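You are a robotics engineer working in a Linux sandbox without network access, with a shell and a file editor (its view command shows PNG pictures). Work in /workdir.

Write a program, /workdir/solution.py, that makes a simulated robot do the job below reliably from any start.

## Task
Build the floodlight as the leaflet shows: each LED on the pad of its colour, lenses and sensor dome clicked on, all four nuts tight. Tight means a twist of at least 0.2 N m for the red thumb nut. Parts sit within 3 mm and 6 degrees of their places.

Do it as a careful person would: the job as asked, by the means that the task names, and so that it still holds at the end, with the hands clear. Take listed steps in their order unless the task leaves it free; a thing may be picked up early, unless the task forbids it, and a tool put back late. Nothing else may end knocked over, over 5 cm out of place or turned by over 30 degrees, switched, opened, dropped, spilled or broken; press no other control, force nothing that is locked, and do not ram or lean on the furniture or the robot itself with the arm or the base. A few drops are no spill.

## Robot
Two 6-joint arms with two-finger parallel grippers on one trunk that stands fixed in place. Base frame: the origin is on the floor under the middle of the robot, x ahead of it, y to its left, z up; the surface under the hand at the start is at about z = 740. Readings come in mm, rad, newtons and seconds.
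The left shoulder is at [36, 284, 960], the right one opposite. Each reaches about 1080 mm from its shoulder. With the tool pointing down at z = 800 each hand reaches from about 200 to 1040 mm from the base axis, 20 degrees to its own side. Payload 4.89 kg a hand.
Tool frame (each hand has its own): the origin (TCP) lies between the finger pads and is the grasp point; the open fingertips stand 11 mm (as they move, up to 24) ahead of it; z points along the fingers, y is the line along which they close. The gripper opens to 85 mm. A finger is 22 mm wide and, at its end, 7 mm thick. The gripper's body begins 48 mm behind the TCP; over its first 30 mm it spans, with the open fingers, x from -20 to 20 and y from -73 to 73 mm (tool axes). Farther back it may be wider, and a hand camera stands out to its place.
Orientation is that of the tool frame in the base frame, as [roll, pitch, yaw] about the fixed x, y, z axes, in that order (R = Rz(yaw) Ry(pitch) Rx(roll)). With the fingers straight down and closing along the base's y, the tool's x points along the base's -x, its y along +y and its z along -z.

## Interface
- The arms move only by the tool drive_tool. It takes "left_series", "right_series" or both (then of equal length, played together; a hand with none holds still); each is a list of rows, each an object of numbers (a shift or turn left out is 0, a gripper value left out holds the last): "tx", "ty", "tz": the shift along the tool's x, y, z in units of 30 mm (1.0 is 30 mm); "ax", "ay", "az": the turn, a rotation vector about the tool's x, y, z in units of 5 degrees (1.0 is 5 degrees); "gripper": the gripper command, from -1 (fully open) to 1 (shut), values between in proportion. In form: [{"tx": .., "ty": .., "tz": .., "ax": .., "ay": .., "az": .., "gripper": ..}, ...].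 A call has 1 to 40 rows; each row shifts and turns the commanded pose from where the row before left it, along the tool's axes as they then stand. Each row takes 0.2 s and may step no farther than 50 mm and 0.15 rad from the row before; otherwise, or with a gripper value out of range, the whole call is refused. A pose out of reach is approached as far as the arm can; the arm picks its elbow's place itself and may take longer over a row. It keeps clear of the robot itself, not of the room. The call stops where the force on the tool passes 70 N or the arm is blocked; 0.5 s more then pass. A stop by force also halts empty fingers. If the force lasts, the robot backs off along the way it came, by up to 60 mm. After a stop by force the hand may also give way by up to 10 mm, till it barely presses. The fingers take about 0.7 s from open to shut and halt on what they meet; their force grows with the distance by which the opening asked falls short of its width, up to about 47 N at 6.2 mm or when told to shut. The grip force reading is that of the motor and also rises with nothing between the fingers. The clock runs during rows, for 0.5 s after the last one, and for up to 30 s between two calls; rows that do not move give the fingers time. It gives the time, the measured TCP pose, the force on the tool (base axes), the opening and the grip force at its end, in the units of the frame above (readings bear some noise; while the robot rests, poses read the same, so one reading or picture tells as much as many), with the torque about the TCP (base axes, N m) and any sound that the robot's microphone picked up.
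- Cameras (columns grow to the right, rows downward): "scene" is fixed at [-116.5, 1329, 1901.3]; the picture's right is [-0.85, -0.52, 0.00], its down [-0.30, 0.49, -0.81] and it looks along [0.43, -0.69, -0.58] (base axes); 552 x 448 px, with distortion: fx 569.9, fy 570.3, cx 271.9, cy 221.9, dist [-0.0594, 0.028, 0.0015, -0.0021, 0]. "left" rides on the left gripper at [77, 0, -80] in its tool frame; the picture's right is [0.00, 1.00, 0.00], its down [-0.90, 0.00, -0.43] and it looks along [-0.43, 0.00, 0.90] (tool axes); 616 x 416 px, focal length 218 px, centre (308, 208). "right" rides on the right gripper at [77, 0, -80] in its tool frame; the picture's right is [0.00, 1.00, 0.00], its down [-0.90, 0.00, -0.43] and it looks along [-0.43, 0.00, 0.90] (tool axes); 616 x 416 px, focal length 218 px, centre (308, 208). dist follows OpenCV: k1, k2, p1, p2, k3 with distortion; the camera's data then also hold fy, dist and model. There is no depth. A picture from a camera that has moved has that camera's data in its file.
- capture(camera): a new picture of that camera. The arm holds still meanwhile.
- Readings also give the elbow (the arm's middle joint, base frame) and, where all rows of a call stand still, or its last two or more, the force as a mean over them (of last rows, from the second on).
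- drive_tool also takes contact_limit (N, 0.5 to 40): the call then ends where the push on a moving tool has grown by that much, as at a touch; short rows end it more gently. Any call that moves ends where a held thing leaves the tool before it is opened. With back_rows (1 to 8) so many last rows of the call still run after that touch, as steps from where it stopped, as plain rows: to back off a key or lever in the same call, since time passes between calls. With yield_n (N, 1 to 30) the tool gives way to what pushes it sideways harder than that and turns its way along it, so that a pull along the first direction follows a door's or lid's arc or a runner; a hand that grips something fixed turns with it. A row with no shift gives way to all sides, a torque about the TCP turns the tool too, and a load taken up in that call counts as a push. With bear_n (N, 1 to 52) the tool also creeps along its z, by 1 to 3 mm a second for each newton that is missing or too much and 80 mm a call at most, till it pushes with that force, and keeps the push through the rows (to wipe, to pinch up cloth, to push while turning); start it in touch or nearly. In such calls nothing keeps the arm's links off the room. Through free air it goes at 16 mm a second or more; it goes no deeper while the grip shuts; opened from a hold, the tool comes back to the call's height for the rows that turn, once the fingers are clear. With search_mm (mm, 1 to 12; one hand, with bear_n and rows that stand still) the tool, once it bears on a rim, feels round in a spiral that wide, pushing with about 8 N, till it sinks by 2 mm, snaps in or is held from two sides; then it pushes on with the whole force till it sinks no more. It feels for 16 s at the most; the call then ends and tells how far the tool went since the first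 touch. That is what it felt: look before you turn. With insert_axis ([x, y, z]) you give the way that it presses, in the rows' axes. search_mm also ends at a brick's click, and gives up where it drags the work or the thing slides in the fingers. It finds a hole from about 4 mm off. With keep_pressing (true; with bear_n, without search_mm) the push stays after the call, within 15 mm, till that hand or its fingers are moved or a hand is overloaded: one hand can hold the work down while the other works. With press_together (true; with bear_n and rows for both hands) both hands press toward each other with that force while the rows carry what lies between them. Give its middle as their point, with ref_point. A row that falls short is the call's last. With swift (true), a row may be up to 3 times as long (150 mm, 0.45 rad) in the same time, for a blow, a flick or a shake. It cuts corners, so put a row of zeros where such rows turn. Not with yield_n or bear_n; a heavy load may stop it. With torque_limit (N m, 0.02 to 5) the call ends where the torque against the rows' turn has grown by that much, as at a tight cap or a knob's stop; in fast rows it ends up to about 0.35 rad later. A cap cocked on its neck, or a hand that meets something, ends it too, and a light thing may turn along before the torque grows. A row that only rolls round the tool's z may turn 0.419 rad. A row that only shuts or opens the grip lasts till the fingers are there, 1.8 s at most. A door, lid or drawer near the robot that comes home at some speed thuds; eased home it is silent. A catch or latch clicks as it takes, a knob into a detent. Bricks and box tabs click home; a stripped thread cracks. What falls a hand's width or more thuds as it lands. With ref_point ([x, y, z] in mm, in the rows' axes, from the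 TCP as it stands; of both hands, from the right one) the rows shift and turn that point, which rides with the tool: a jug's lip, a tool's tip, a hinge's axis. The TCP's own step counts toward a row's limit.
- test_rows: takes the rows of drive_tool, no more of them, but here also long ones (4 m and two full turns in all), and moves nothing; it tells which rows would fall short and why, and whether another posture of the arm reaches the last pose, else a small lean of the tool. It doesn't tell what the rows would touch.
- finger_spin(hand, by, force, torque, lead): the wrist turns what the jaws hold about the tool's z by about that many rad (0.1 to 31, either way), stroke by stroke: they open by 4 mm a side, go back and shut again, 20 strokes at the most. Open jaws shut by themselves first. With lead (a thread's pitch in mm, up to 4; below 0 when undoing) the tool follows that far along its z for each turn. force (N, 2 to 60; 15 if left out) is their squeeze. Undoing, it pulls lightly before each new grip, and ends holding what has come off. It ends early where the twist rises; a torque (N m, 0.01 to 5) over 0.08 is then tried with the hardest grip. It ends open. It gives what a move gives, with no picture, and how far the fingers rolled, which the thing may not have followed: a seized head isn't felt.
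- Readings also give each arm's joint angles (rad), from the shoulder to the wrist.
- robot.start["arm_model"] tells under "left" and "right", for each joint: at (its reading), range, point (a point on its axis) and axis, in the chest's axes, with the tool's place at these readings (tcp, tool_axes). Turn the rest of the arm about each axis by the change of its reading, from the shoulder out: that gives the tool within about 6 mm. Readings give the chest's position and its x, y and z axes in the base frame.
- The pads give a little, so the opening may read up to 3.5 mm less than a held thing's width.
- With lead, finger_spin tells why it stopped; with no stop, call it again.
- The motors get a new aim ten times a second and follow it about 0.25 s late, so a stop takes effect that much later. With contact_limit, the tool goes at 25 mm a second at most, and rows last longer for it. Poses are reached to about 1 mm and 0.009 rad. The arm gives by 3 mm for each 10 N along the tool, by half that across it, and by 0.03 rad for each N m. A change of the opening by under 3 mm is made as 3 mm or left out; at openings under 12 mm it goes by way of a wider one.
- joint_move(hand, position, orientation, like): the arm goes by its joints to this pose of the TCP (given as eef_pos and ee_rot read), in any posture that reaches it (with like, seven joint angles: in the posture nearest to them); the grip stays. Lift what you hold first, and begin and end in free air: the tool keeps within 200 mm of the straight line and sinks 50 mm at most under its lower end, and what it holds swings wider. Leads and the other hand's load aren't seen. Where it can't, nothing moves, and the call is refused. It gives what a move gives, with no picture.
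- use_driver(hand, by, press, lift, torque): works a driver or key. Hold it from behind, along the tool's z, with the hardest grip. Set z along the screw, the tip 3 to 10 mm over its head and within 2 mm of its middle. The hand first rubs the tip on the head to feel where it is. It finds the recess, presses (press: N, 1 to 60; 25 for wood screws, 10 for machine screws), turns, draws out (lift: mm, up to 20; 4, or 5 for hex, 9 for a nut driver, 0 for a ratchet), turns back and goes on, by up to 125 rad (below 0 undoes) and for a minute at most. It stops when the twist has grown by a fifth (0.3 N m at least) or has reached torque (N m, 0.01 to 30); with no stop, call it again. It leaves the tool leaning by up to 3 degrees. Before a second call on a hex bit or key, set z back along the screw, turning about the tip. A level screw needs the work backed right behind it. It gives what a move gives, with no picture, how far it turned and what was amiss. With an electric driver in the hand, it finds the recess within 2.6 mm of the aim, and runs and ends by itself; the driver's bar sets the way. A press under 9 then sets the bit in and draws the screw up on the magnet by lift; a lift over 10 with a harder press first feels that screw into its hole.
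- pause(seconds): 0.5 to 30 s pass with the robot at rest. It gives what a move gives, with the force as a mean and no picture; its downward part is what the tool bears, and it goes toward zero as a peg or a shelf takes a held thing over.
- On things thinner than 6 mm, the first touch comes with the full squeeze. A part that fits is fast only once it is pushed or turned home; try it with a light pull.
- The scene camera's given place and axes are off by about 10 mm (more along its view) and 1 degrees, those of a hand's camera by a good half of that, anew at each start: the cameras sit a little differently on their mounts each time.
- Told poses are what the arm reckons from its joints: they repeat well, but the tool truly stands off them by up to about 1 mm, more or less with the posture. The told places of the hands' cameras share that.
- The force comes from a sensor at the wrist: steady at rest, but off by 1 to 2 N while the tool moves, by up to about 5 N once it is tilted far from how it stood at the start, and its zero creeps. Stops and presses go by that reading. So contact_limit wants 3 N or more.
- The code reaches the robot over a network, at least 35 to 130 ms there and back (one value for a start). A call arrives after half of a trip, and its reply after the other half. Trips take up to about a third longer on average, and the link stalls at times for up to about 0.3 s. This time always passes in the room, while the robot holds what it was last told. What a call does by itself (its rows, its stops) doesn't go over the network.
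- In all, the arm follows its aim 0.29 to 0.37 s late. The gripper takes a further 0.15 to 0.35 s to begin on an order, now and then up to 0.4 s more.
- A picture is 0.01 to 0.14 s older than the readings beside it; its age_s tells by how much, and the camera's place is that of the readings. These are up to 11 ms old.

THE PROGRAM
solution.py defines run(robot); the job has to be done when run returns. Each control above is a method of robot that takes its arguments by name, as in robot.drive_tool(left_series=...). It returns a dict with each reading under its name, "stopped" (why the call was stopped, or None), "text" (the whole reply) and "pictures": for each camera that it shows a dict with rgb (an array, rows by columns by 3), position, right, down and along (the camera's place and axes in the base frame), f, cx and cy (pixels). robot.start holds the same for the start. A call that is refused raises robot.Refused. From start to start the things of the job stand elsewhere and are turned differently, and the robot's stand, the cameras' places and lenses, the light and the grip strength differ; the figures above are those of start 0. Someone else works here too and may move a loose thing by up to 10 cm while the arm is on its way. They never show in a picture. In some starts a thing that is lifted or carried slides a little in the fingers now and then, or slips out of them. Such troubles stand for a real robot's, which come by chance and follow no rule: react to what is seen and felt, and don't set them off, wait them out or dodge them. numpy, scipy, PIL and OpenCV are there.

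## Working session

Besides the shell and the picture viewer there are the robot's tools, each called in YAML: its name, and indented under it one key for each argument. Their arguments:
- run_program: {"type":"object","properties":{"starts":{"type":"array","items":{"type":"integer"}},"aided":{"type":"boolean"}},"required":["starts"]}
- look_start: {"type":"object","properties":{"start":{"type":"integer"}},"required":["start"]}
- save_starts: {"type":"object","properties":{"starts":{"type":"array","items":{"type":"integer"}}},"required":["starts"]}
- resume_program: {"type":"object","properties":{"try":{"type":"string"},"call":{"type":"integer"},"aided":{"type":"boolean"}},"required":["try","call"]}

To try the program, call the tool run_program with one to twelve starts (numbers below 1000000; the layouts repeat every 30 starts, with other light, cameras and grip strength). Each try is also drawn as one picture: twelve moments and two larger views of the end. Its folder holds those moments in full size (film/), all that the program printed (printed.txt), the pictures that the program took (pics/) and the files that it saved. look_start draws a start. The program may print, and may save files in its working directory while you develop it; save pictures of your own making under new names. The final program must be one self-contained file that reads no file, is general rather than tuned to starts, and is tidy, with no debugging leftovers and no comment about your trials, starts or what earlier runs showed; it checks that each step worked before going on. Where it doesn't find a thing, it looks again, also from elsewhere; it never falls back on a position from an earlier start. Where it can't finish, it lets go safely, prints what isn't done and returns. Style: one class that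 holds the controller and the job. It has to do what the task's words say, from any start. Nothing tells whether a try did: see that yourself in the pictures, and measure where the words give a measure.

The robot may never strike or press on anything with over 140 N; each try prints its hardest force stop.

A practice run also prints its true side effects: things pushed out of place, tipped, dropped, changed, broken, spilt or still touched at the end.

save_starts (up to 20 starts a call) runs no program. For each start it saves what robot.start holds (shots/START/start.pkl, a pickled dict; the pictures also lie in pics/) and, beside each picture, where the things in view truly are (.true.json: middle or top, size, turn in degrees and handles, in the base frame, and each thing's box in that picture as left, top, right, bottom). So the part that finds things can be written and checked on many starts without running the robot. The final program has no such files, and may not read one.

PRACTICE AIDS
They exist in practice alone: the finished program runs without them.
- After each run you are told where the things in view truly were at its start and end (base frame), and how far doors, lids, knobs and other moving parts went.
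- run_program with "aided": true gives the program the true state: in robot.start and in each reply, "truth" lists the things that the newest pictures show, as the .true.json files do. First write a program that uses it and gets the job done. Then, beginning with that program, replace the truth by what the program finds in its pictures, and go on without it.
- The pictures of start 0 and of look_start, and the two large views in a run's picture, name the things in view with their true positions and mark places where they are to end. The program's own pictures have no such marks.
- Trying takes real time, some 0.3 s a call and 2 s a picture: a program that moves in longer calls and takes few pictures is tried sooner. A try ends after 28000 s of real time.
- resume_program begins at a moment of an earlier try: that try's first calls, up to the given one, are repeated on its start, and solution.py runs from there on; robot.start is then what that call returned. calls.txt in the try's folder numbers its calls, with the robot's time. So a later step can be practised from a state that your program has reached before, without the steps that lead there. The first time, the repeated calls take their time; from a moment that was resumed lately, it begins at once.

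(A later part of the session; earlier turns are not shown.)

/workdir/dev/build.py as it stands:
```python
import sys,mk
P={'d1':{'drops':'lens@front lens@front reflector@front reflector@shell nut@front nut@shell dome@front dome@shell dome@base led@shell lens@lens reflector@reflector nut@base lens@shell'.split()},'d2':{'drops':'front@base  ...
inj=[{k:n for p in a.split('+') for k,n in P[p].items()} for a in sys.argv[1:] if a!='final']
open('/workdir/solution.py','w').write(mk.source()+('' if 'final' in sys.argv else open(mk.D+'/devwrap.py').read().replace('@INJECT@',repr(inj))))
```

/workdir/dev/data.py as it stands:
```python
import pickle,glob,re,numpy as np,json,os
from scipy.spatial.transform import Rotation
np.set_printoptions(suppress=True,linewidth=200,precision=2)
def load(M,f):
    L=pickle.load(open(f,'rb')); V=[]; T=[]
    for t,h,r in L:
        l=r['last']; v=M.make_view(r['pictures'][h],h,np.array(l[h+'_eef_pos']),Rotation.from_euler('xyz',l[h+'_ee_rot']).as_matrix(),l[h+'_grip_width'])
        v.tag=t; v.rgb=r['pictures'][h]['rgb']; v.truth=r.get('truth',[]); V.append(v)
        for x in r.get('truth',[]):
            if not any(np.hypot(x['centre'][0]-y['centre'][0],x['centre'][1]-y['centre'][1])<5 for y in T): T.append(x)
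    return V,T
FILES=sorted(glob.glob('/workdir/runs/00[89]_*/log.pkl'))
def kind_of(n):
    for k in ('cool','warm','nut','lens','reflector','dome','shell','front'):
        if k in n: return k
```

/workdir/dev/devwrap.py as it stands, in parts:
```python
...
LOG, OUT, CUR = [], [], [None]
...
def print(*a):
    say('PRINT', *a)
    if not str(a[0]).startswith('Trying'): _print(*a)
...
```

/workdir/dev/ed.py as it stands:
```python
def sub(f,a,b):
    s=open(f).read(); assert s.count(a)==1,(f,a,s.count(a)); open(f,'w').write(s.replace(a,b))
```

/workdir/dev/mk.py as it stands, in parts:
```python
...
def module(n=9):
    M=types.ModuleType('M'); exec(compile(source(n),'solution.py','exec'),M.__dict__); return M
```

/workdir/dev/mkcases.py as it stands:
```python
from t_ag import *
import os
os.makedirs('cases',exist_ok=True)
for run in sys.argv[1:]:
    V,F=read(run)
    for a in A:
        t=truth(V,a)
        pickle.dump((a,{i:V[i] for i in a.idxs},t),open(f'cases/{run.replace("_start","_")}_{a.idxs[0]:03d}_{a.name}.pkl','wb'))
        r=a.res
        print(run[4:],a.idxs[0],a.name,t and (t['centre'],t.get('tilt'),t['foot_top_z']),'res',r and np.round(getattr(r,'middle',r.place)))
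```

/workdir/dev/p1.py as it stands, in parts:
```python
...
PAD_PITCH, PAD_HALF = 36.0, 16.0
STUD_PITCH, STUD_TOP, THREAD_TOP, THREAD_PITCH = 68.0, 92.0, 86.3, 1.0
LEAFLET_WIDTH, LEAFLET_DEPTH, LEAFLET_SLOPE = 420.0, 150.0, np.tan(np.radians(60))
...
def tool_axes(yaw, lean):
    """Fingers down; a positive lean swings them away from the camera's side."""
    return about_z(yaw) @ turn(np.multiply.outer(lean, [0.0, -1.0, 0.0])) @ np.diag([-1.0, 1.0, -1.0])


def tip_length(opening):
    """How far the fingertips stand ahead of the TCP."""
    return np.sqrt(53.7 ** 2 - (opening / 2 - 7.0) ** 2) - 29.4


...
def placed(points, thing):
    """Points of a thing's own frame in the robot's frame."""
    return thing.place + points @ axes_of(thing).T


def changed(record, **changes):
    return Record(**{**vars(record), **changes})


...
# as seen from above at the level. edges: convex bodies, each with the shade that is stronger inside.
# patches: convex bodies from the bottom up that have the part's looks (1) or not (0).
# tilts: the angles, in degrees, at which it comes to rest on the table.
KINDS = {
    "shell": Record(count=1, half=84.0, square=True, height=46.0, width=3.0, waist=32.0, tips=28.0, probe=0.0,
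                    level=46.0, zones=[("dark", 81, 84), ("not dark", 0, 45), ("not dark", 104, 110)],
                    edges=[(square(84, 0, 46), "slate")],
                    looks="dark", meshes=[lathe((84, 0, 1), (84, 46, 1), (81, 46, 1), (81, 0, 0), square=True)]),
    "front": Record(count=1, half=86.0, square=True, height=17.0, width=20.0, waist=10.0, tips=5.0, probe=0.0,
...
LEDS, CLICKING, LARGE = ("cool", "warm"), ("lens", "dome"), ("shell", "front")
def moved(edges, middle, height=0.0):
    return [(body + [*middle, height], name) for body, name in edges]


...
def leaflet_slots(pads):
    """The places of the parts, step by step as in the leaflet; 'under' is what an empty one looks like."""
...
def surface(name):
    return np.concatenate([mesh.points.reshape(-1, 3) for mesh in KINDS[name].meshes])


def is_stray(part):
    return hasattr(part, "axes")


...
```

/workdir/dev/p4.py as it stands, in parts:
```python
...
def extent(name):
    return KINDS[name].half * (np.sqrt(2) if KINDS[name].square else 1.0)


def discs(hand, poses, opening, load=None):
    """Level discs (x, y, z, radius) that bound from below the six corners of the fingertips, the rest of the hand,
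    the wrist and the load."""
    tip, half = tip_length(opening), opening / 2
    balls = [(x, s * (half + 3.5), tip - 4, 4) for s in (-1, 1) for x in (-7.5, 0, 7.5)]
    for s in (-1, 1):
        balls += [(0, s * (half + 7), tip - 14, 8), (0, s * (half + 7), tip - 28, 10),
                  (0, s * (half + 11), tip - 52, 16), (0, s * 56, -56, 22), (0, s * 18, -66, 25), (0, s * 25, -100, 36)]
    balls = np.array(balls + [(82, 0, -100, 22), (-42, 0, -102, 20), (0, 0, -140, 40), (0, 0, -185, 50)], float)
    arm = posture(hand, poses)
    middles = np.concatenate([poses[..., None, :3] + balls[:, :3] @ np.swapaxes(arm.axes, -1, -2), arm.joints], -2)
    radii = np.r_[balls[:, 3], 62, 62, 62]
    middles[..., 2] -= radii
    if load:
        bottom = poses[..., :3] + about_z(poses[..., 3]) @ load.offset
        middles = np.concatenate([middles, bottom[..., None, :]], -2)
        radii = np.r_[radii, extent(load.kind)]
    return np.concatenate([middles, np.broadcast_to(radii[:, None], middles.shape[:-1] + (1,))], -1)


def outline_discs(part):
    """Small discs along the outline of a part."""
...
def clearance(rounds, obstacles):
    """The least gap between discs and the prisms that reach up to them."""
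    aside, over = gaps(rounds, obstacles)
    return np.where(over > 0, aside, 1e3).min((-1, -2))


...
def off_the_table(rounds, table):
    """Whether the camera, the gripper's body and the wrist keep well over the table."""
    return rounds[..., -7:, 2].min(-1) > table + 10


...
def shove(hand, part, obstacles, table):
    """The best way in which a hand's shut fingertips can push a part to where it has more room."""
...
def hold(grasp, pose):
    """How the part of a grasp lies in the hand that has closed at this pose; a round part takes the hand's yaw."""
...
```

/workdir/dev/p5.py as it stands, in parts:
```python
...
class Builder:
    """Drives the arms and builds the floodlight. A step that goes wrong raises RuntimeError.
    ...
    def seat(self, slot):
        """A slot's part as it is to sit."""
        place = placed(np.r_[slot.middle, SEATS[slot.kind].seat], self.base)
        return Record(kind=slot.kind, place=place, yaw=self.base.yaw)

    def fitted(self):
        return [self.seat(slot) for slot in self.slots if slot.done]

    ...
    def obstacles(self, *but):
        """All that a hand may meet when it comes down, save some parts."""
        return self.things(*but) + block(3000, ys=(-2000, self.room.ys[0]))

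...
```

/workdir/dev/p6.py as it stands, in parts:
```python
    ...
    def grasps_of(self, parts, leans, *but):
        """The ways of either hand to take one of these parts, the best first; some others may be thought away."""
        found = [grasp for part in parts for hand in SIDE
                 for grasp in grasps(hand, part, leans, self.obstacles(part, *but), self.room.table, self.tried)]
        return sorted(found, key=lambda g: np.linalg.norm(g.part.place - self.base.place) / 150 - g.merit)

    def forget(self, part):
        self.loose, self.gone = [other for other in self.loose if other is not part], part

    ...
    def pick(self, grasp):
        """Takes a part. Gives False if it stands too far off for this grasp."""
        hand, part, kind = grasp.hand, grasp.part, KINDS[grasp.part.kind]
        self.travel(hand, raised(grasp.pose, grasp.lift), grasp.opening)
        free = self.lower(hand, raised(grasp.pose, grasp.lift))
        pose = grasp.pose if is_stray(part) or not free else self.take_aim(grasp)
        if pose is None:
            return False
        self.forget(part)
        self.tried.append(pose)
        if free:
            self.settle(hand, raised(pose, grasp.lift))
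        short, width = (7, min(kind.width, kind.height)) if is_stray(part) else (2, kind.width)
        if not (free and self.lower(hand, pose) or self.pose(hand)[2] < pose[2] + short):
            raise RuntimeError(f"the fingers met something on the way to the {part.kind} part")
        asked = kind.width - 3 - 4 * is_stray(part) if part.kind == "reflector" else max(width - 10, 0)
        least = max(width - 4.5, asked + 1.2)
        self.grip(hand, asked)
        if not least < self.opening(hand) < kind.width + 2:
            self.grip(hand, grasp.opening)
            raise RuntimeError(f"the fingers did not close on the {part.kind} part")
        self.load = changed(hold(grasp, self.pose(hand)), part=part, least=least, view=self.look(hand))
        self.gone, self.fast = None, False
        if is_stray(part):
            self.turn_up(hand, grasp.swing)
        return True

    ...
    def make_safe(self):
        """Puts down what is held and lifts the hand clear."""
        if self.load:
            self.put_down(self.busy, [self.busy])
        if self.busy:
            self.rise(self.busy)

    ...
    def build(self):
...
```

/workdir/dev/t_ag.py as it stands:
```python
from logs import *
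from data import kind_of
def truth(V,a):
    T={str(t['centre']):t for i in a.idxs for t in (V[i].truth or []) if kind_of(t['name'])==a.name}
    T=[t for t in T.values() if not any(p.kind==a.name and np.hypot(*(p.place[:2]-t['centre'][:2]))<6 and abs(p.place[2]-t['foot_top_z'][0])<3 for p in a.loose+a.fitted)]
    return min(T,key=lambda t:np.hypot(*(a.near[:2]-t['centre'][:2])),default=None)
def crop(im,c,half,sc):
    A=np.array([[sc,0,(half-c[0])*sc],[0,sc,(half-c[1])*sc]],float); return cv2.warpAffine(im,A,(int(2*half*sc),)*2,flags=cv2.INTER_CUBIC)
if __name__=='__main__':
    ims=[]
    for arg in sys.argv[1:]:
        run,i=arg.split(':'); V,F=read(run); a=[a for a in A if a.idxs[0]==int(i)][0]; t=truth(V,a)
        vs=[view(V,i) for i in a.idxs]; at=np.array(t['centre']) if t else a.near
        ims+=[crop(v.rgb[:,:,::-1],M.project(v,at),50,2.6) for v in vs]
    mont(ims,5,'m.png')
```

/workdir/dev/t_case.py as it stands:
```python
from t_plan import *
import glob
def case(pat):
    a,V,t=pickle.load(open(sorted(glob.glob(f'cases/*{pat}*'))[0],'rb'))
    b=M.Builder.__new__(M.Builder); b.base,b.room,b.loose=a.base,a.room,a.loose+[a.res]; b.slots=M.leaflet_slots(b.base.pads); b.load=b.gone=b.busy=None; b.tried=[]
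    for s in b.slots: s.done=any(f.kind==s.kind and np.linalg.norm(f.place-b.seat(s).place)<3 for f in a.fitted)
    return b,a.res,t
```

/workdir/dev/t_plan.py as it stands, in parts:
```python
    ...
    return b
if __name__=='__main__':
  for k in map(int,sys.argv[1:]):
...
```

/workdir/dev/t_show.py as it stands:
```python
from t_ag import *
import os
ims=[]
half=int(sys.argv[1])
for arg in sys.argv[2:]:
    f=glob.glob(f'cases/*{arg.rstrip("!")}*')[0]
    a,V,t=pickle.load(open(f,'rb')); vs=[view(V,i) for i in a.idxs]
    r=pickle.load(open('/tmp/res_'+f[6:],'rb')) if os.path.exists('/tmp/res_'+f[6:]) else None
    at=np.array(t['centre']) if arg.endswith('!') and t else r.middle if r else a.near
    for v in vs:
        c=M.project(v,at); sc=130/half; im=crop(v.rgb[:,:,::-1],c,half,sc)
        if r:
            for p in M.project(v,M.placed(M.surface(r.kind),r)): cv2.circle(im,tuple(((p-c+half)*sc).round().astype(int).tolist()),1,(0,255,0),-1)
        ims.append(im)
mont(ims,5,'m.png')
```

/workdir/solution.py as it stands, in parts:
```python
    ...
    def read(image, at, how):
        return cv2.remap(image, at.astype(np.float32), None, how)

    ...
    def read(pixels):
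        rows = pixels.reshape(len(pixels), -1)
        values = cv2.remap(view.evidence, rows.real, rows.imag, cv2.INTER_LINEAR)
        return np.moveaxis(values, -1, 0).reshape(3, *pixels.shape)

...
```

```bash
cd /workdir/dev && export OMP_NUM_THREADS=1 OPENBLAS_NUM_THREADS=1 && for r in 020_start85 024_start115; do echo $r; cat ../runs/$r/printed.txt | tail -2; grep -v "^ " ../runs/$r/trace.txt | grep -A4 "pick.*warm', \[9" | cut -c1-200 | head -20; done; diff old3/p4.py p4.py; python - <<'E'
import pickle,numpy as np
LAY=pickle.load(open('LAY.pkl','rb'))
print(type(LAY),len(LAY)); print([(t['name'],t['centre']) for t in LAY[25]])
E
```

```text
020_start85
The floodlight is built.
calls 863 sim 2103 s real 2501 s
> pick ('right', 'warm', [924.75, 2.02, 768.05, 0.09, 0.3], 50.0, np.float64(3.6))
< load [5.43, -0.0, -28.15] 0.0
> put_down right . .
> pick ('left', 'warm', [862.51, 150.31, 768.91, 1.05, 0.0], 50.0, np.float64(11.0))
< load [0.06, -0.0, -29.25] 0.0
024_start115
Stopped: the step failed each time. Not fitted: cool, warm, cool, warm, reflector, reflector, reflector, reflector, lens, lens, lens, lens, shell, front, nut, nut, nut, nut, dome.
calls 203 sim 476 s real 443 s retries 10
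8a9
> WANDER = 100.0  # how far someone else may have moved a loose part
163c164
<         over_things = (gaps(bottoms, hurdles)[0] < 10).sum((1, 2)) > 1
---
>         over_things = (gaps(bottoms, [prism for prism in hurdles if prism[5] < WANDER])[0] < 10).sum((1, 2)) > 1
198,199c199,200
<     sound = ((gap > 1.5) & (excess < 0) & (twist < WRIST_TURN) & (SIDE[hand] * poses[..., 1] > -CROSSING)
<              & off_the_table(rounds, table))
---
>     across = np.maximum(-SIDE[hand] * poses[..., 1], -SIDE[hand] * arm.joints[..., 0, 1])
>     sound = (gap > 1.5) & (excess < 0) & (twist < WRIST_TURN) & (across < CROSSING) & off_the_table(rounds, table)
218c219
<     that brings the part nearer to upright."""
---
>     that brings the part nearer to upright. A skew grip is good only for moving the part."""
221,223c222,226
<     skews = np.abs(lines[:, 2]) + np.abs(lines @ own[:, 2])
<     choices = (np.nonzero(skews < max(0.4, skews.min() + 0.05))[0], leans,
<                np.linspace(-7, 7, 5) if any(leans) else [0.0],
---
>     if flat_sided(part.kind) and is_stray(part) and part.kind not in LARGE:
>         lines = np.r_[lines, ring(1, 0)[::2]]
>     local = np.abs(lines @ own)
>     skews = np.abs(lines[:, 2]) + local[:, 2] + flat_sided(part.kind) * local[:, :2].min(1)
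>     choices = (range(len(lines)), leans, np.linspace(-7, 7, 5) if any(leans) else [0.0],
227c230
<     tilt = np.arctan2(about_z(yaw)[..., 0] @ own[:, 2], own[2, 2])
---
>     tilt = np.arctan2(about_z(yaw)[..., 0] @ own[:, 2], own[2, 2]) * (skews[line] < 0.4)
229c232
<     depth = np.where((lean != 0) | is_stray(part), 3.0, kind.waist - kind.tips)
---
>     depth = np.where((lean != 0) | is_stray(part), 3.0 + 2 * is_stray(part), kind.waist - kind.tips)
233c236,237
<     cost = 20 * skews[line] + 20 * np.abs(tilt - swing) + 10 * (lean + swing) ** 2 + 0.2 * np.abs(edge)
---
>     cost = (25 * (skews[line] - np.abs(swing)) + (60 if part.kind in LARGE else 10) * (lean + swing) ** 2
>             + 0.2 * np.abs(edge))
243,244c247,248
< def grasps(hand, part, leans, obstacles, table):
<     """The best ways in which a hand can take a part and could set it down on the table."""
---
> def grasps(hand, part, leans, obstacles, table, tried=()):
>     """The best ways in which a hand can take a part and could set it down on the table; new ways are preferred."""
253c257,258
<     cost = np.where((shallow < 4) & off_the_table(rounds, table - drops), cost + 2 * shallow + drops, np.inf)
---
>     cost += 2 * shallow + drops + 12 * sum((np.abs(poses - old) < [12, 12, 12, 0.2, 0.2]).all(1) for old in tried)
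>     cost[(shallow > 4 + 2 * is_stray(part)) | ~off_the_table(rounds, table - drops)] = np.inf
<class 'dict'> 30
[('warm flood led', [513.0, 20.0, 746.0]), ('flood reflector', [718.0, 286.0, 756.0]), ('cool flood led', [584.0, 127.0, 746.0]), ('flood reflector', [646.0, 45.0, 756.0]), ('warm flood led', [931.0, 3.0, 746.0]), ('flood reflector', [638.0, 196.0, 756.0]), ('cool flood led', [672.0, -136.0, 746.0]), ('flood reflector', [855.0, 354.0, 756.0]), ('floodlight shell', [880.0, 178.0, 763.0]), ('floodlight front', [844.0, -262.0, 748.0]), ('flood lens', [670.0, -280.0, 745.0]), ('red thumb nut', [707.0, 418.0, 747.0]), ('flood lens', [773.0, -432.0, 745.0]), ('red thumb nut', [945.0, 55.0, 747.0]), ('flood lens', [618.0, -58.0, 745.0]), ('red thumb nut', [906.0, -497.0, 747.0])]
```

```bash
cd /workdir/dev && ls; cat t_plan2.py | head -70; cat moves.py | head -40
```

```text
C0.pkl
CAL.pkl
D0.pkl
LAY.pkl
bias.py
build.py
cal0.py
cases
data.py
devwrap.py
ed.py
ev.sh
geo.py
lib0.py
lib1.py
logs.py
m.png
m2.png
mk.py
mkcases.py
mont.py
moves.py
odd.py
old
old2
old3
p1.py
p1_head.py
p2.py
p3.py
p4.py
p5.py
p6.py
show.sh
t_25.py
t_ag.py
t_cal.py
t_case.py
t_ch.py
t_dome.py
t_drift.py
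t_ev.py
t_find.py
t_fit.py
t_fits.py
t_flip.py
t_gr.py
t_hold.py
t_led.py
t_look.py
t_mos.py
t_ph.py
t_plan.py
t_plan2.py
t_plan3.py
t_prof.py
t_re.py
t_ref.py
t_room.py
t_se.py
t_sh.py
t_sh2.py
t_show.py
t_st.py
t_stud.py
t_sum.py
t_th.py
from t_plan import *
b=builder(0); rng=np.random.default_rng(1)
for name,tilt in [('nut',180),('nut',90),('reflector',61.6),('reflector',180),('lens',180),('lens',90),('cool',180),('cool',90),('cool',20),('dome',90),('dome',180),('shell',15),('front',15)]:
    b=builder(0); b.loose=[p for p in b.loose if np.hypot(*(p.place[:2]-(520,150)))>(100 if name not in M.LARGE else 190)+M.extent(p.kind)]
    part=M.posed(name,np.array([520,150,760.]),M.about_z(rng.uniform(0,6))@M.turn([0,np.radians(tilt),0]),740.); b.loose.append(part)
    t0=time.time(); w=b.grasps_of([part],M.LEANS); g=w[0]; t1=time.time()-t0
    b.forget(part); b.gone=None; b.load=M.changed(M.hold(g,g.pose),part=part); b.pose=lambda h:g.pose
    p=b.free_pose(g.hand,M.SIDE,[])
    ax=M.tool_axes(*g.pose[3:]); loc=(M.placed(M.UP*M.KINDS[name].waist,part)-g.pose[:3])@ax; tl=M.tip_length(M.KINDS[name].width)
    lc=lambda q:q[2]-tl*np.cos(q[4])-11*abs(np.sin(q[4]))-740
    print(name,tilt,g.hand,g.pose.round(2),'swing %.2f merit %.1f edge %.1f depth %.1f'%(g.swing,g.merit,loc[0],tl-loc[2]),'corner %.1f %.1f'%(lc(g.pose),lc(p)),p.round(1),'%.1fs %.1fs'%(t1,time.time()-t0-t1))
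"""when did things move that were not the load: moves.py RUN name"""
import sys,glob,pickle,numpy as np
for run in sys.argv[2:]:
    last=None; out=[]
    for f in sorted(glob.glob(f'/workdir/runs/{run}/log*.pkl')):
        for e in pickle.load(open(f,'rb')):
            if e[0]=='view' and e[8]:
                T=[t for t in e[8] if sys.argv[1] in t['name']]
                if T:
                    c=np.array(T[0]['centre'])
                    if last is not None and np.linalg.norm(c-last[0])>3: out.append('calls %d-%d %s->%s'%(last[1],e[9],last[0].astype(int),c.astype(int)))
                    last=c,e[9]
    print(run,'; '.join(out[:4]))
```

```bash
cd /workdir/dev && export OMP_NUM_THREADS=1 OPENBLAS_NUM_THREADS=1 && cat > mklay.py <<'E'
import glob,re,pickle,numpy as np
from data import kind_of
LAY=pickle.load(open('LAY.pkl','rb')); OUT={}
for d in sorted(glob.glob('/workdir/runs/0*_start*')):
    k=int(d.split('start')[1])%30
    try: l=next(l for l in open(d+'/trace.txt') if l.startswith('< parts'))
    except Exception: continue
    m=re.match(r'< parts (\d+) table \S+ base (\[.*?\]) (\[.*)',l)
    if not m or int(m[1])!=19: continue
    base=eval(m[2]); parts=[]
    for kind,xy in eval(m[3]):
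        T=[t for t in LAY[k] if kind_of(t['name'])==kind and np.hypot(*np.subtract(t['centre'][:2],xy))<8]
        parts.append((kind,xy,np.radians(T[0]['yaw']) if T else 0.0,bool(T)))
    OUT[k]=(np.round(base[:2]),parts)
print(sorted(OUT),[k for k in range(30) if k not in OUT])
print({k:[p[0] for p in v[1] if not p[3]] for k,v in OUT.items()})
pickle.dump(OUT,open('LAY2.pkl','wb'))
E
python mklay.py; ls ../runs | sed 's/_start.*//' | uniq -c | tr '\n' ' '; ls ../shots | wc -l
```

```text
[0, 1, 2, 3, 4, 5, 6, 7, 8, 9, 10, 11, 12, 13, 14, 15, 16, 17, 18, 19, 20, 21, 22, 23, 24, 25, 26, 27, 28, 29] []
{0: ['nut', 'nut', 'dome'], 1: ['nut', 'lens', 'dome'], 2: ['nut', 'lens', 'dome'], 10: ['nut', 'lens', 'dome'], 11: ['nut', 'lens', 'dome'], 12: ['nut', 'lens', 'dome'], 3: ['nut', 'lens', 'dome'], 4: ['nut', 'lens', 'dome'], 5: ['nut', 'lens', 'dome'], 6: ['nut', 'lens', 'dome'], 7: ['nut', 'lens', 'dome'], 8: ['nut', 'lens', 'dome'], 9: ['nut', 'lens', 'dome'], 13: ['nut', 'lens', 'dome'], 14: ['nut', 'lens', 'dome'], 19: ['nut', 'lens', 'dome'], 20: ['nut', 'lens', 'dome'], 15: ['nut', 'lens', 'dome'], 16: ['nut', 'lens', 'dome'], 17: ['nut', 'lens', 'dome'], 18: ['nut', 'lens', 'dome'], 21: ['nut', 'lens', 'dome'], 22: ['nut', 'lens', 'dome'], 23: ['nut', 'lens', 'dome'], 24: ['nut', 'lens', 'dome'], 25: ['nut', 'lens', 'dome'], 26: ['nut', 'lens', 'dome'], 27: ['nut', 'lens', 'dome'], 28: ['nut', 'lens', 'dome'], 29: ['nut', 'lens', 'dome']}
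      1 003       1 004       1 005       1 006       1 007       2 008       8 009       1 010       1 011       1 012       1 013       1 014       1 015       1 016       8 017       1 018       1 019      12 020       3 021      10 022       4 023      10 024       8 025       8 026 30
```

```bash
cd /workdir/dev && export OMP_NUM_THREADS=1 OPENBLAS_NUM_THREADS=1 && cat > t_sim.py <<'E'
"""idealised run of the job's logic: t_sim.py MOVES seed layouts..."""
import pickle,time,numpy as np,mk,sys
M=mk.module(); R=M.Record; LAY=pickle.load(open('LAY2.pkl','rb'))
np.set_printoptions(precision=2,suppress=True,linewidth=200)
class Sim(M.Builder):
    def __init__(b,k,moves=0,seed=0):
        c,parts=LAY[k]; b.rng=np.random.default_rng([k,seed]); b.moves=moves; b.log=[]; b.robot=R(Refused=KeyError)
        b.base=R(place=np.array([c[0],c[1],740.]),yaw=0.0,pads=['cool','warm','cool','warm'])
        b.room=R(table=740.,xs=(c[0]-400,c[0]+400),ys=(c[1]-605,c[1]+605),leaflet=R(x=c[0]+205,ys=(c[1]-210,c[1]+210)))
        b.slots=M.leaflet_slots(b.base.pads); b.load=b.gone=b.busy=None; b.tried=[]; b.fast=False
        b.loose=[R(kind=n,place=np.array([*xy,740.]),yaw=yaw,confirmed=False) for n,xy,yaw,_ in parts]
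        b.at=np.array([500,0,900,0,0.]); b.moved=set(); b.snap=None
    def get_bearings(b): pass
    def pose(b,hand): return b.at
    def travel(b,hand,goal,opening=None): b.at=np.array(goal,float); b.busy=hand
    def rise(b,hand): pass
    def lower(b,hand,pose,step=5):
        if b.gone and np.linalg.norm((pose-b.at)[:2])>30:
            b.log.append('push'); b.gone.place[:2]+=(pose-b.at)[:2]*0.8
        b.at=pose; return True
    def settle(b,*a): pass
    def follow(b,hand,poses,**k): b.at=poses[-1]; return True
    def feel(b,hand,pose,h): b.at=pose; return 0,0
    def ease(b,*a): pass
    def grip(b,*a): pass
    def inspect(b): pass
    def take_stock(b): pass
    def sight(b,hand,slot): return b.seat(slot)
    def track_down(b,name): return M.changed(b.gone,confirmed=True)
    def check(b,slot): return True
    def set_in(b,hand,seat): b.load=None
    def pick(b,g):
        p=g.part
        if b.rng.random()<b.moves/19 and id(p) not in b.moved:
            for _ in range(30):
                a=b.rng.uniform(0,6.3); q=M.changed(p,place=p.place+b.rng.uniform(30,100)*np.array([np.cos(a),np.sin(a),0]))
                if M.clearance(M.outline_discs(q),b.obstacles(p))>6 and q.place[0]>b.room.xs[0]+M.extent(p.kind):
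                    p.place=q.place; b.moved.add(id(p)); return False
        b.forget(p); b.tried.append(g.pose); b.at=g.pose; b.busy=g.hand
        b.load=M.changed(M.hold(g,g.pose),part=p); b.gone=None; b.last=g; return True
    def put_down(b,hand,*a):
        g=b.last; b.log.append('%s%d,%d/%.1f'%(g.part.kind[:3],*g.part.place[:2],g.pose[4])); M.Builder.put_down(b,hand,*a)
    def attempt(b,action,*a):
        for n in range(3):
            try: b.make_safe(); return action(*a)
            except RuntimeError as e: b.log.append('!%s %s'%(e,b.gone and b.gone.place[:2].round()))
        raise RuntimeError('FAIL')
if __name__=='__main__':
    moves=float(sys.argv[1]); seeds=eval(sys.argv[2])
    for k in map(int,sys.argv[3:]):
      for seed in seeds:
        b=Sim(k,moves,seed); t0=time.time(); x=b.base.place[0]
        try: b.build(); ok='ok'
        except RuntimeError as e: ok='FAIL'
        print(k,seed,ok,'%d>%d'%(x,b.base.place[0]),'%.0fs'%(time.time()-t0),' '.join(b.log)[:330],flush=True)
E
(python t_sim.py 0 [0] $(seq 0 14) > /tmp/a.txt 2>&1 & python t_sim.py 0 [0] $(seq 15 29) > /tmp/b.txt 2>&1; wait); cat /tmp/a.txt /tmp/b.txt
```

```text
0 0 ok 700>700 3s nut623,-470/0.3 nut785,-453/0.1
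1 0 ok 750>750 1s 
2 0 ok 700>700 1s 
3 0 ok 850>810 5s len713,-65/0.0 dom1003,15/0.6 ref982,432/0.1 ref986,91/0.3 len688,-227/0.0
4 0 ok 701>701 3s nut600,-432/0.1 len843,-458/0.3
5 0 ok 850>802 4s nut1007,-488/0.3 dom679,17/0.0 she946,194/0.0 coo984,66/0.5 ref999,447/0.1
6 0 ok 801>793 3s nut870,-550/0.1 len785,-570/0.1
7 0 ok 699>699 2s nut816,-120/0.0
8 0 ok 750>750 2s len945,-559/0.1
9 0 ok 650>650 1s 
10 0 ok 650>650 1s 
11 0 ok 750>750 1s 
12 0 ok 650>650 2s len674,-480/0.3
13 0 ok 651>651 2s nut711,-425/0.1
14 0 ok 750>750 1s 
15 0 ok 650>650 2s nut651,-467/0.3
16 0 ok 700>700 3s nut626,-515/0.1 len714,-505/0.1
17 0 ok 800>800 3s nut940,-5/0.3 war932,95/0.1 len899,-512/0.3
18 0 ok 800>800 3s dom932,32/0.1 len716,-494/0.1
19 0 ok 650>650 1s 
20 0 ok 750>750 3s nut725,-524/0.3 nut747,86/0.0
21 0 ok 750>750 1s 
22 0 ok 800>800 3s war936,46/-0.1 len801,-444/0.1 len1004,-383/0.1
23 0 ok 850>802 4s war710,-138/0.0 nut806,-516/0.3 ref1055,349/0.5 len1016,-469/0.3
24 0 ok 850>810 3s coo720,48/0.0 len809,-211/0.0 len1038,-409/0.3
25 0 ok 801>801 5s nut944,55/-0.3 nut906,-496/0.1 nut987,-457/0.1 push war943,-43/0.3
26 0 ok 849>811 4s nut815,-453/0.3 nut1033,-430/0.3 len770,-200/0.0
27 0 ok 650>650 1s len626,-514/0.1
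28 0 ok 801>801 2s nut903,-463/0.3
29 0 ok 800>800 2s nut1026,-349/0.3
```

```bash
cd /workdir/dev && export OMP_NUM_THREADS=1 OPENBLAS_NUM_THREADS=1 && python - <<'E'
from ed import sub
sub('p4.py','''                  (0, s * (half + 11), tip - 52, 16), (0, s * 56, -56, 22), (0, s * 18, -66, 25), (0, s * 25, -100, 36)]''',
'''                  (0, s * (half + 11), tip - 52, 16), (0, s * 56, -56, 22), (0, s * 18, -66, 25),
                  (-16, s * 22, -98, 23), (16, s * 22, -98, 23)]''')
E
python t_plan.py 25; (python t_sim.py 6 "range(4)" $(seq 0 14) > /tmp/a.txt 2>&1 & python t_sim.py 6 "range(4)" $(seq 15 29) > /tmp/b.txt 2>&1; wait); cat /tmp/a.txt /tmp/b.txt | grep -E "FAIL|push|!|Error" ; cat /tmp/a.txt /tmp/b.txt | wc -l
```

```text
25 [800. -35.] 4s coo:m12 n12 h77/102 e30 war:m12 n14 h53/60 e30 coo:m12 n13 h60/60 e30 war:SHIFT 0.30/0 0.1s ref:m12 n10 h58/74 e17 ref:SHIFT 0.00/12 1.4s ref:m12 n15 h51/56 e17 ref:m12 n19 h56/102 e17 len:m12 n11 h74/102 e13 len:m12 n14 h67/85 e13 len:m12 n20 h39/85 e13 she:m12 n13 h102/102 e72 fro:m12 n13 h102/102 e26 nut:m12 n23 h15/102 e22 nut:SHIFT 0.15/9 0.9s nut:SHIFT 0.30/6 0.5s
120
```

```bash
cd /workdir/dev && export OMP_NUM_THREADS=1 OPENBLAS_NUM_THREADS=1 && (python t_sim.py 19 "range(10,16)" $(seq 0 2 28) > /tmp/a.txt 2>&1 & python t_sim.py 19 "range(10,16)" $(seq 1 2 29) > /tmp/b.txt 2>&1; wait); cat /tmp/a.txt /tmp/b.txt | grep -E "FAIL|push|!|Error" ; cat /tmp/a.txt /tmp/b.txt | wc -l
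```

```text
5 12 ok 850>802 8s nut1085,-538/0.7 push coo954,64/0.3 ref1085,478/0.6 nut1025,-420/0.3
180
```

```bash
cd /workdir/dev && export OMP_NUM_THREADS=1 OPENBLAS_NUM_THREADS=1 && grep -n -v "^  [0-9]\|   view\|   fit" ../runs/026_start146/trace.txt | tail -75 | cut -c1-230 | grep -v "^[0-9]*:[<>] feel\|take_stock\|PRINT"| head -50
```

```text
1654:> pick ('right', 'reflector', [740.16, 16.78, 814.72, 0.26, 0.0], 64.0, -4.5, -0.0)
1661:! pick the fingers did not close on the reflector part
1664:> check ('reflector', [-36.0, -36.0])
1670:< check False
1671:> look_for reflector [758.35, 3.17, 778.98]
1683:   again 308 reflector near [758.35, 3.17, 778.98] -> ([749.23, 11.81, 789.43], 'tilt 46', 'stray', 12) TRUE [([750.0, 11.0, 789.0], 47)] 7s
1709:> look_for reflector [768.0, -2.0, 770.04]
1720:   again 325 reflector near [768.0, -2.0, 770.04] -> ([750.43, 11.21, 789.43], 'tilt 46', 'stray', 10) TRUE [([750.0, 11.0, 789.0], 47)] 7s
1721:> look_for reflector [746.0, 106.0, 746.04]
1732:   again 330 reflector near [746.0, 106.0, 746.04] -> ([750.14, 11.52, 789.19], 'tilt 45', 'stray', 10) TRUE [([750.0, 11.0, 789.0], 47)] 7s
1744:   again 335 reflector near [757.93, 3.22, 777.95] -> ([750.89, 12.23, 789.23], 'tilt 46', 'stray', 9) TRUE [([750.0, 11.0, 789.0], 47)] 7s
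1745:> look_for reflector [876.0, -60.0, 746.04]
1757:   again 340 reflector near [876.0, -60.0, 746.04] -> ([748.59, 11.32, 789.27], 'tilt 46', 'stray', 9) TRUE [([750.0, 11.0, 789.0], 47)] 7s
1769:   again 345 reflector near [756.28, 2.87, 778.07] -> ([749.37, 12.0, 789.28], 'tilt 46', 'stray', 13) TRUE [([750.0, 11.0, 789.0], 47)] 7s
1770:> look_for reflector [868.0, -264.0, 754.04]
1782:   again 350 reflector near [868.0, -264.0, 754.04] -> ([821.65, -60.86, 827.52], 'tilt 39', 'stray', 3) TRUE [([750.0, 11.0, 789.0], 47)] 7s
1783:> look_for reflector [878.0, 84.0, 746.04]
1795:   again 355 reflector near [878.0, 84.0, 746.04] -> ([750.21, 11.0, 789.46], 'tilt 45', 'stray', 10) TRUE [([750.0, 11.0, 789.0], 47)] 7s
1807:   again 360 reflector near [757.86, 2.56, 778.22] -> ([750.7, 11.8, 789.22], 'tilt 46', 'stray', 9) TRUE [([750.0, 11.0, 789.0], 47)] 6s
1808:> look_for reflector [1000.0, -146.0, 746.04]
1820:   again 365 reflector near [1000.0, -146.0, 746.04] -> ([1050.83, -112.98, 766.81], 'tilt 98', 'stray', 5) TRUE [([750.0, 11.0, 789.0], 47)] 7s
1821:> shift_aside . .
1822:> pick ('right', 'reflector', [743.02, 18.42, 814.12, 0.52, 0.0], 64.0, -5.6, -0.0)
1833:! pick the fingers did not close on the reflector part
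1863:! stock missing {'reflector': 1}
1864:> check ('reflector', [-36.0, -36.0])
1870:< check False
1871:> look_for reflector [757.49, 3.78, 778.22]
1883:   again 383 reflector near [757.49, 3.78, 778.22] -> ([749.74, 12.45, 789.29], 'tilt 47', 'stray', 10) TRUE [([750.0, 13.0, 789.0], 47)] 7s
1909:> look_for reflector [754.0, -2.0, 746.04]
1920:   again 400 reflector near [754.0, -2.0, 746.04] -> ([749.0, 12.61, 789.11], 'tilt 48', 'stray', 13) TRUE [([750.0, 13.0, 789.0], 47)] 7s
1921:> look_for reflector [750.0, 108.0, 746.04]
1933:   again 405 reflector near [750.0, 108.0, 746.04] -> ([749.7, 12.2, 789.35], 'tilt 47', 'stray', 9) TRUE [([750.0, 13.0, 789.0], 47)] 8s
1945:   again 410 reflector near [757.86, 3.86, 778.4] -> ([749.43, 12.01, 789.26], 'tilt 46', 'stray', 11) TRUE [([750.0, 13.0, 789.0], 47)] 8s
1946:> look_for reflector [882.0, -60.0, 746.04]
1958:   again 415 reflector near [882.0, -60.0, 746.04] -> ([749.22, 13.29, 789.65], 'tilt 46', 'stray', 10) TRUE [([750.0, 13.0, 789.0], 47)] 8s
1970:   again 420 reflector near [757.29, 5.02, 778.58] -> ([748.64, 13.14, 789.36], 'tilt 47', 'stray', 13) TRUE [([750.0, 13.0, 789.0], 47)] 8s
1971:> look_for reflector [868.0, -268.0, 754.04]
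1983:   again 425 reflector near [868.0, -268.0, 754.04] -> ([774.12, -67.72, 787.55], 'tilt 61', 'stray', 2) TRUE [([750.0, 13.0, 789.0], 47)] 7s
1984:> look_for reflector [994.0, -270.0, 746.04]
1996:   again 430 reflector near [994.0, -270.0, 746.04] -> ([842.45, -66.0, 843.48], 'tilt 46', 'stray', 3) TRUE [([750.0, 13.0, 789.0], 47)] 8s
1997:> look_for reflector [872.0, 90.0, 746.04]
2009:   again 435 reflector near [872.0, 90.0, 746.04] -> ([749.51, 12.41, 789.41], 'tilt 46', 'stray', 11) TRUE [([750.0, 13.0, 789.0], 47)] 7s
2021:   again 440 reflector near [757.42, 3.98, 778.35] -> ([749.98, 12.57, 789.31], 'tilt 46', 'stray', 10) TRUE [([750.0, 13.0, 789.0], 47)] 7s
2022:> shift_aside . .
2023:> pick ('right', 'reflector', [742.07, 19.44, 814.13, 1.05, 0.0], 64.0, -6.2, 0.0)
2035:! pick the fingers did not close on the reflector part
2038:> check ('reflector', [-36.0, -36.0])
2044:< check False
2045:> look_for reflector [757.05, 5.08, 778.39]
```

```bash
cd /workdir/dev && export OMP_NUM_THREADS=1 OPENBLAS_NUM_THREADS=1 && T=../runs/026_start146/trace.txt; grep -n "pick.*reflector\|^!\|INJECT" $T | cut -c1-150 | tail -42; sed -n '1822,1833p;2023,2035p' $T | cut -c1-200; python mkcases.py 026_start146 | tail -3; ls cases | grep 146 | head -50 | tr '\n' ' '
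```

```text
97:   INJECT nut
101:! put_down the nut part has slipped out of the fingers
124:! pick the nut part is not where it was
155:! stock missing {'nut': 1}
253:   INJECT warm
257:! feel the warm part has slipped out of the fingers
302:   INJECT cool
306:! set_in the cool part has slipped out of the fingers
538:> pick ('left', 'reflector', [570.2, -8.06, 783.24, -0.52, 0.0], 64.0, 12.0, 0.0)
585:> pick ('left', 'reflector', [893.96, 414.21, 783.24, 0.13, 0.0], 64.0, 12.0, 0.0)
602:   INJECT reflector
606:! feel the reflector part has slipped out of the fingers
680:> pick ('left', 'reflector', [884.06, 507.81, 783.24, 0.26, 0.0], 64.0, 12.0, 0.0)
729:> pick ('left', 'reflector', [975.02, 417.84, 783.24, 0.13, 0.0], 64.0, 8.3, 0.0)
788:   INJECT lens
792:! set_in the lens part has slipped out of the fingers
985:   INJECT lens
989:! feel the lens part has slipped out of the fingers
1078:   INJECT lens
1082:! set_in the lens part has slipped out of the fingers
1219:! stock missing {}
1273:   INJECT lens
1277:! set_in the lens part has slipped out of the fingers
1340:! stock missing {}
1371:> pick ('left', 'reflector', [770.26, -18.8, 820.1, -0.13, 0.0], 64.0, 16.8, -0.6)
1418:! bring a reflector part has to be fitted anew
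1458:> pick ('right', 'reflector', [610.09, 89.17, 783.24, 0.52, 0.0], 64.0, 12.0, 0.0)
1472:   INJECT reflector
1476:! set_in the reflector part has slipped out of the fingers
1507:! stock missing {'reflector': 1}
1654:> pick ('right', 'reflector', [740.16, 16.78, 814.72, 0.26, 0.0], 64.0, -4.5, -0.0)
1661:! pick the fingers did not close on the reflector part
1822:> pick ('right', 'reflector', [743.02, 18.42, 814.12, 0.52, 0.0], 64.0, -5.6, -0.0)
1833:! pick the fingers did not close on the reflector part
1863:! stock missing {'reflector': 1}
2023:> pick ('right', 'reflector', [742.07, 19.44, 814.13, 1.05, 0.0], 64.0, -6.2, 0.0)
2035:! pick the fingers did not close on the reflector part
2184:> pick ('right', 'reflector', [739.5, 13.63, 814.4, 1.31, 0.0], 64.0, -5.8, 0.0)
2192:! pick the fingers did not close on the reflector part
> pick ('right', 'reflector', [743.02, 18.42, 814.12, 0.52, 0.0], 64.0, -5.6, -0.0)
  1304 2709s r drive_ 1  [931.4, -191.8, 898.8] F [0.3, -0.2, -0.4] w 64.5   
  1305 2714s r drive_ 20  [742.8, 17.9, 873.8] F [0.0, -0.5, 0.3] w 64.5   
  1306 2715s r drive_ 4 {'contact_limit': 4} [742.9, 18.0, 856.8] F [-0.1, -0.1, 0.2] w 64.5   
  1307 2716s r drive_ 2  [742.5, 19.0, 858.0] F [-0.2, -0.4, -0.1] w 64.5   
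  1308 2718s r drive_ 2  [743.4, 18.0, 858.0] F [0.0, -0.3, -0.2] w 64.5   
  1309 2719s r drive_ 2  [743.4, 18.0, 857.5] F [0.1, -0.2, -0.5] w 64.5   
  1310 2720s r drive_ 2  [742.7, 19.4, 857.1] F [0.4, -0.5, -0.3] w 64.5   
  1311 2722s r drive_ 9 {'contact_limit': 4} [743.2, 18.4, 813.6] F [0.3, -0.2, 0.1] w 64.5   
  1312 2724s r drive_ 1  [743.1, 18.3, 813.7] F [-0.2, 0.2, 0.2] w 43.1   
  1313 2725s r drive_ 1  [743.1, 18.3, 813.6] F [0.1, 0.1, -0.2] w 64.5   
! pick the fingers did not close on the reflector part
> pick ('right', 'reflector', [742.07, 19.44, 814.13, 1.05, 0.0], 64.0, -6.2, 0.0)
  1478 3136s l drive_ 21  [429.4, 360.1, 1050.1] F [0.4, 0.5, 0.2] w 85.1   
  1479 3138s r drive_ 1  [430.0, -360.6, 1050.2] F [-0.6, 0.4, 0.0] w 64.5   
  1480 3142s r drive_ 20  [740.8, 19.8, 874.8] F [-0.3, -0.3, -0.4] w 64.5   
  1481 3144s r drive_ 4 {'contact_limit': 4} [742.1, 20.5, 858.5] F [-0.4, -0.6, 0.0] w 64.5   
  1482 3145s r drive_ 2  [742.4, 19.2, 857.5] F [-0.4, -0.4, 0.5] w 64.5   
  1483 3146s r drive_ 2  [742.5, 19.2, 857.9] F [0.3, -0.3, 0.2] w 64.5   
  1484 3147s r drive_ 2  [741.5, 19.0, 857.7] F [-0.3, -0.3, -0.1] w 64.5   
  1485 3148s r drive_ 2  [742.5, 19.6, 857.3] F [-0.6, -0.2, 0.0] w 64.5   
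  1486 3151s r drive_ 9 {'contact_limit': 4} [742.8, 19.6, 814.1] F [-0.8, -0.2, 0.0] w 64.5   
  1487 3152s r drive_ 1  [742.8, 19.6, 814.1] F [-0.8, 0.1, 0.0] w 43.1   
  1488 3153s r drive_ 1  [742.8, 19.6, 814.1] F [-0.7, 0.0, 0.2] w 64.5   
! pick the fingers did not close on the reflector part
start146 488 reflector ([748.0, 14.0, 789.0], 46, [754.0, 824.0]) res [748.  13. 790.]
start146 493 reflector ([748.0, 14.0, 789.0], 46, [754.0, 824.0]) res [748.  13. 789.]
start146 498 reflector ([748.0, 14.0, 789.0], 46, [754.0, 824.0]) res [818. 116. 834.]
024_105_146_dome.pkl 024_111_146_nut.pkl 025_118_146_reflector.pkl 026_146_027_nut.pkl 026_146_045_nut.pkl 026_146_050_nut.pkl 026_146_067_cool.pkl 026_146_072_cool.pkl 026_146_078_cool.pkl 026_146_125_lens.pkl 026_146_130_lens.pkl 026_146_157_lens.pkl 026_146_162_lens.pkl 026_146_168_lens.pkl 026_146_174_lens.pkl 026_146_197_lens.pkl 026_146_202_lens.pkl 026_146_220_reflector.pkl 026_146_226_reflector.pkl 026_146_250_reflector.pkl 026_146_267_reflector.pkl 026_146_272_reflector.pkl 026_146_277_reflector.pkl 026_146_282_reflector.pkl 026_146_287_reflector.pkl 026_146_292_reflector.pkl 026_146_297_reflector.pkl 026_146_302_reflector.pkl 026_146_308_reflector.pkl 026_146_325_reflector.pkl 026_146_330_reflector.pkl 026_146_335_reflector.pkl 026_146_340_reflector.pkl 026_146_345_reflector.pkl 026_146_350_reflector.pkl 026_146_355_reflector.pkl 026_146_360_reflector.pkl 026_146_365_reflector.pkl 026_146_383_reflector.pkl 026_146_400_reflector.pkl 026_146_405_reflector.pkl 026_146_410_reflector.pkl 026_146_415_reflector.pkl 026_146_420_reflector.pkl 026_146_425_reflector.pkl 026_146_430_reflector.pkl 026_146_435_reflector.pkl 026_146_440_reflector.pkl 026_146_446_reflector.pkl 026_146_463_reflector.pkl 
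```

```bash
cd /workdir/dev && export OMP_NUM_THREADS=1 OPENBLAS_NUM_THREADS=1 && python t_show.py 70 026_146_345 && cat > t_146.py <<'E'
from t_case import *
np.set_printoptions(precision=2,suppress=True,linewidth=200)
b,p,t=case('026_146_345'); print(p.middle,p.axes[:,2],b.base.place,[(f.kind,f.place) for f in b.fitted()])
print('waist',M.placed(M.UP*28.5,p))
w=b.grasps_of([p],M.LEANS)
for g in w[:40:3]:
    ax=M.tool_axes(*g.pose[3:]); loc=(M.placed(M.surface('reflector'),p)-g.pose[:3])@ax
    ins=(abs(loc[:,0])<11)&(loc[:,2]<M.tip_length(45))
    print(g.hand,g.pose,g.opening,'%.1f sw %.2f'%(g.merit,g.swing),'skew %.2f'%abs(ax[:,1]@p.axes[:,2]),'span',loc[ins,1].min().round(),loc[ins,1].max().round())
E
python t_146.py
```

```text
[749.37  12.   789.28] [-0.51  0.51  0.69] [815.07  16.22 740.04] [('cool', array([778.91, -19.63, 770.04])), ('warm', array([850.91, -19.94, 770.04])), ('cool', array([851.22,  52.06, 770.04])), ('warm', array([779.22,  52.37, 770.04])), ('reflector', array([850.91, -19.94, 775.04])), ('reflector', array([851.22,  52.06, 775.04])), ('reflector', array([779.22,  52.37, 775.04])), ('lens', array([850.91, -19.94, 804.04])), ('lens', array([851.22,  52.06, 804.04]))]
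waist [743.02  18.42 797.92]
right [743.02  18.42 814.12   0.39   0.  ] 64.0 -4.7 sw -0.00 skew 0.67 span -21.0 2.0
left [743.02  18.42 814.12   0.39   0.  ] 64.0 -5.3 sw -0.00 skew 0.67 span -21.0 2.0
right [743.02  18.42 814.12   1.18   0.  ] 64.0 -5.6 sw 0.00 skew 0.67 span -21.0 2.0
right [741.21  11.65 814.12   1.31   0.  ] 64.0 -5.7 sw 0.00 skew 0.62 span -21.0 19.0
right [741.68  15.18 814.12   1.18   0.  ] 64.0 -6.0 sw 0.00 skew 0.67 span -21.0 2.0
right [739.78  17.08 814.12   0.39   0.  ] 64.0 -6.1 sw -0.00 skew 0.67 span -21.0 2.0
left [741.21  11.65 814.12  -1.83   0.  ] 64.0 -6.2 sw -0.00 skew 0.62 span -19.0 21.0
left [743.02  18.42 814.12   0.52   0.  ] 64.0 -6.2 sw -0.00 skew 0.70 span -20.0 2.0
right [746.05  20.17 814.12   0.52   0.  ] 64.0 -6.3 sw -0.00 skew 0.70 span -20.0 2.0
right [739.99  16.67 814.12   0.52   0.  ] 64.0 -6.3 sw -0.00 skew 0.70 span -20.0 2.0
left [743.02  18.42 814.12  -1.96   0.  ] 64.0 -6.3 sw -0.00 skew 0.67 span -2.0 21.0
left [741.21  11.65 814.12   1.31   0.  ] 64.0 -6.3 sw 0.00 skew 0.62 span -21.0 19.0
left [743.02  18.42 814.12   1.05   0.  ] 64.0 -6.5 sw 0.00 skew 0.70 span -20.0 2.0
left [741.68  15.18 814.12   1.18   0.  ] 64.0 -6.6 sw 0.00 skew 0.67 span -21.0 2.0
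```

View /workdir/dev/m.png

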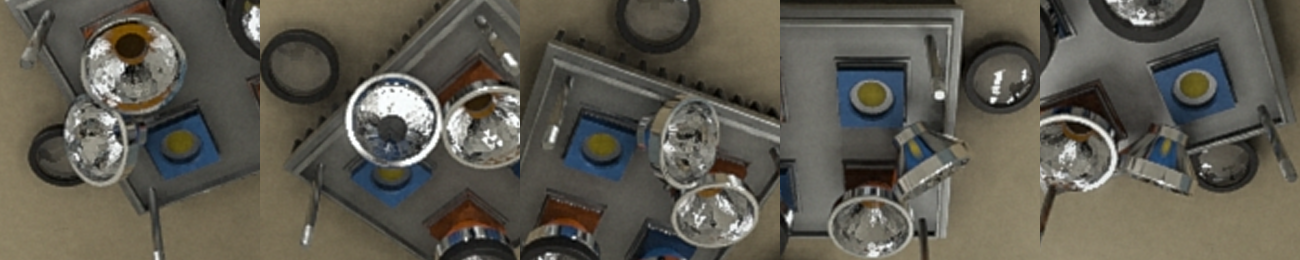

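```bash
cd /workdir/dev && export OMP_NUM_THREADS=1 OPENBLAS_NUM_THREADS=1 && cp p4.py /tmp/p4_before.py && python - <<'E'
from ed import sub
sub('p4.py','''def grasps(hand, part, leans''','''def lopsided(part, poses):
    """Whether one finger would reach down to a small part and the other would pass over it."""
    across, aside, along = ((placed(surface(part.kind), part) - poses[:, None, :3]) @ tool_axes(*poses.T[3:])).T
    aside = aside * (np.abs(across) < 11) * (along < tip_length(KINDS[part.kind].width))
    return (np.abs(aside.max(0) + aside.min(0)) > 10) & (part.kind not in LARGE)


def grasps(hand, part, leans''')
sub('p4.py','''    cost[(shallow > 4 + 2 * is_stray(part)) | ~off_the_table(rounds, table - drops)] = np.inf''',
'''    cost[(shallow > 4 + 2 * is_stray(part)) | lopsided(part, poses) | ~off_the_table(rounds, table - drops)] = np.inf''')
E
cat > t_lop.py <<'E'
from t_case import *
import os
np.set_printoptions(precision=2,suppress=True,linewidth=200)
seen=[]; lop=M.lopsided
for f in sorted(glob.glob('cases/*.pkl'))[int(sys.argv[1])::1]:
    a,V,t=pickle.load(open(f,'rb')); p=a.res
    if p is None or not M.is_stray(p) or p.score<8 or not hasattr(p,'middle'): continue
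    tilt=np.degrees(np.arccos(p.axes[2,2].clip(-1,1)))
    if tilt<12 or tilt>168 or np.abs(p.middle-a.base.place)[:2].max()>120 : continue
    if any(np.linalg.norm(p.middle-m)<8 for m in seen): continue
    seen.append(p.middle); b,p,t=case(os.path.basename(f)[:-4]); out=[]
    for fn in (lambda p,q:np.zeros(len(q),bool),lop):
        M.lopsided=fn; w=b.grasps_of([p],M.LEANS)
        out.append('%s m%.0f sk%.2f'%(w[0].pose[2:],w[0].merit,abs(M.tool_axes(*w[0].pose[3:])[:,1]@p.axes[:,2])) if w else 'none push %.0f'%max(M.shove(h,p,b.obstacles(p),b.room.table).merit for h in M.SIDE))
    if out[0]!=out[1] or 'none' in out[0]: print(f[6:-4],'%.0f'%tilt,' | '.join(out),flush=True)
print(len(seen))
E
timeout 550 python t_lop.py 0
```

```text
021_92_104_reflector 62 [780.41   1.44   0.  ] m-10 sk0.78 | none push 12
022_100_149_lens 41 none push -inf | none push -inf
025_122_139_lens 90 none push -inf | none push -inf
025_124_091_lens 72 none push -inf | none push -inf
026_146_250_reflector 48 [813.81   0.39   0.  ] m-5 sk0.68 | [813.81   1.31   0.  ] m-6 sk0.64
30
```

```bash
cd /workdir/dev && python - <<'E'
from ed import sub
sub('p6.py','''        asked = kind.width - 3 - 4 * is_stray(part) if part.kind == "reflector" else max(width - 10, 0)''',
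'''        asked = width - 3 if part.kind == "reflector" and not is_stray(part) else max(width - 10, 0)''')
sub('p1.py','STUD_PITCH, STUD_TOP, THREAD_TOP, THREAD_PITCH = 68.0, 92.0, 86.3, 1.0','STUD_PITCH, STUD_TOP, THREAD_PITCH = 68.0, 92.0, 1.0')
sub('p1.py','''# patches: convex bodies from the bottom up that have the part's looks (1) or not (0).
# tilts: the angles, in degrees, at which it comes to rest on the table.
''','''# seated: its edges on the base, where they differ. looks: the class of its pixels. meshes: its shape.
''')
E
python build.py final; cd ..; awk 'length>120{print FILENAME": "FNR}' solution.py; python -m pyflakes solution.py 2>&1 | head; python - <<'E'
import re,ast
s=open('/workdir/solution.py').read(); t=ast.parse(s)
names=[n.name for n in ast.walk(t) if isinstance(n,ast.FunctionDef)]+[x.id for n in t.body if isinstance(n,ast.Assign) for x in ast.walk(n.targets[0]) if isinstance(x,ast.Name)]
print([n for n in names if len(re.findall(r'\b%s\b'%n,s))<2])
E
for d in runs/02[2-6]_*; do k=$(( ${d##*start} % 30 )); case $k in 3|5|23|24|26) echo $d $(head -1 $d/printed.txt | cut -c1-40);; esac; done; ls runs/024_start113 | head -20
```

```text
python3.13: No module named pyflakes
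['__init__']
runs/022_start93 The floodlight is built.
runs/022_start95 The floodlight is built.
runs/024_start113 The floodlight is built.
runs/024_start114 The floodlight is built.
runs/024_start116 Stopped: the step failed each time. Not
runs/025_start123 Stopped: the step failed each time. Not
runs/026_start146 Stopped: the step failed each time. Not
runs/026_start153 The floodlight is built.
calls.txt
film
film.png
log00.pkl
log01.pkl
log02.pkl
log03.pkl
log04.pkl
log05.pkl
log06.pkl
pics
printed.txt
solution.py
trace.txt
```

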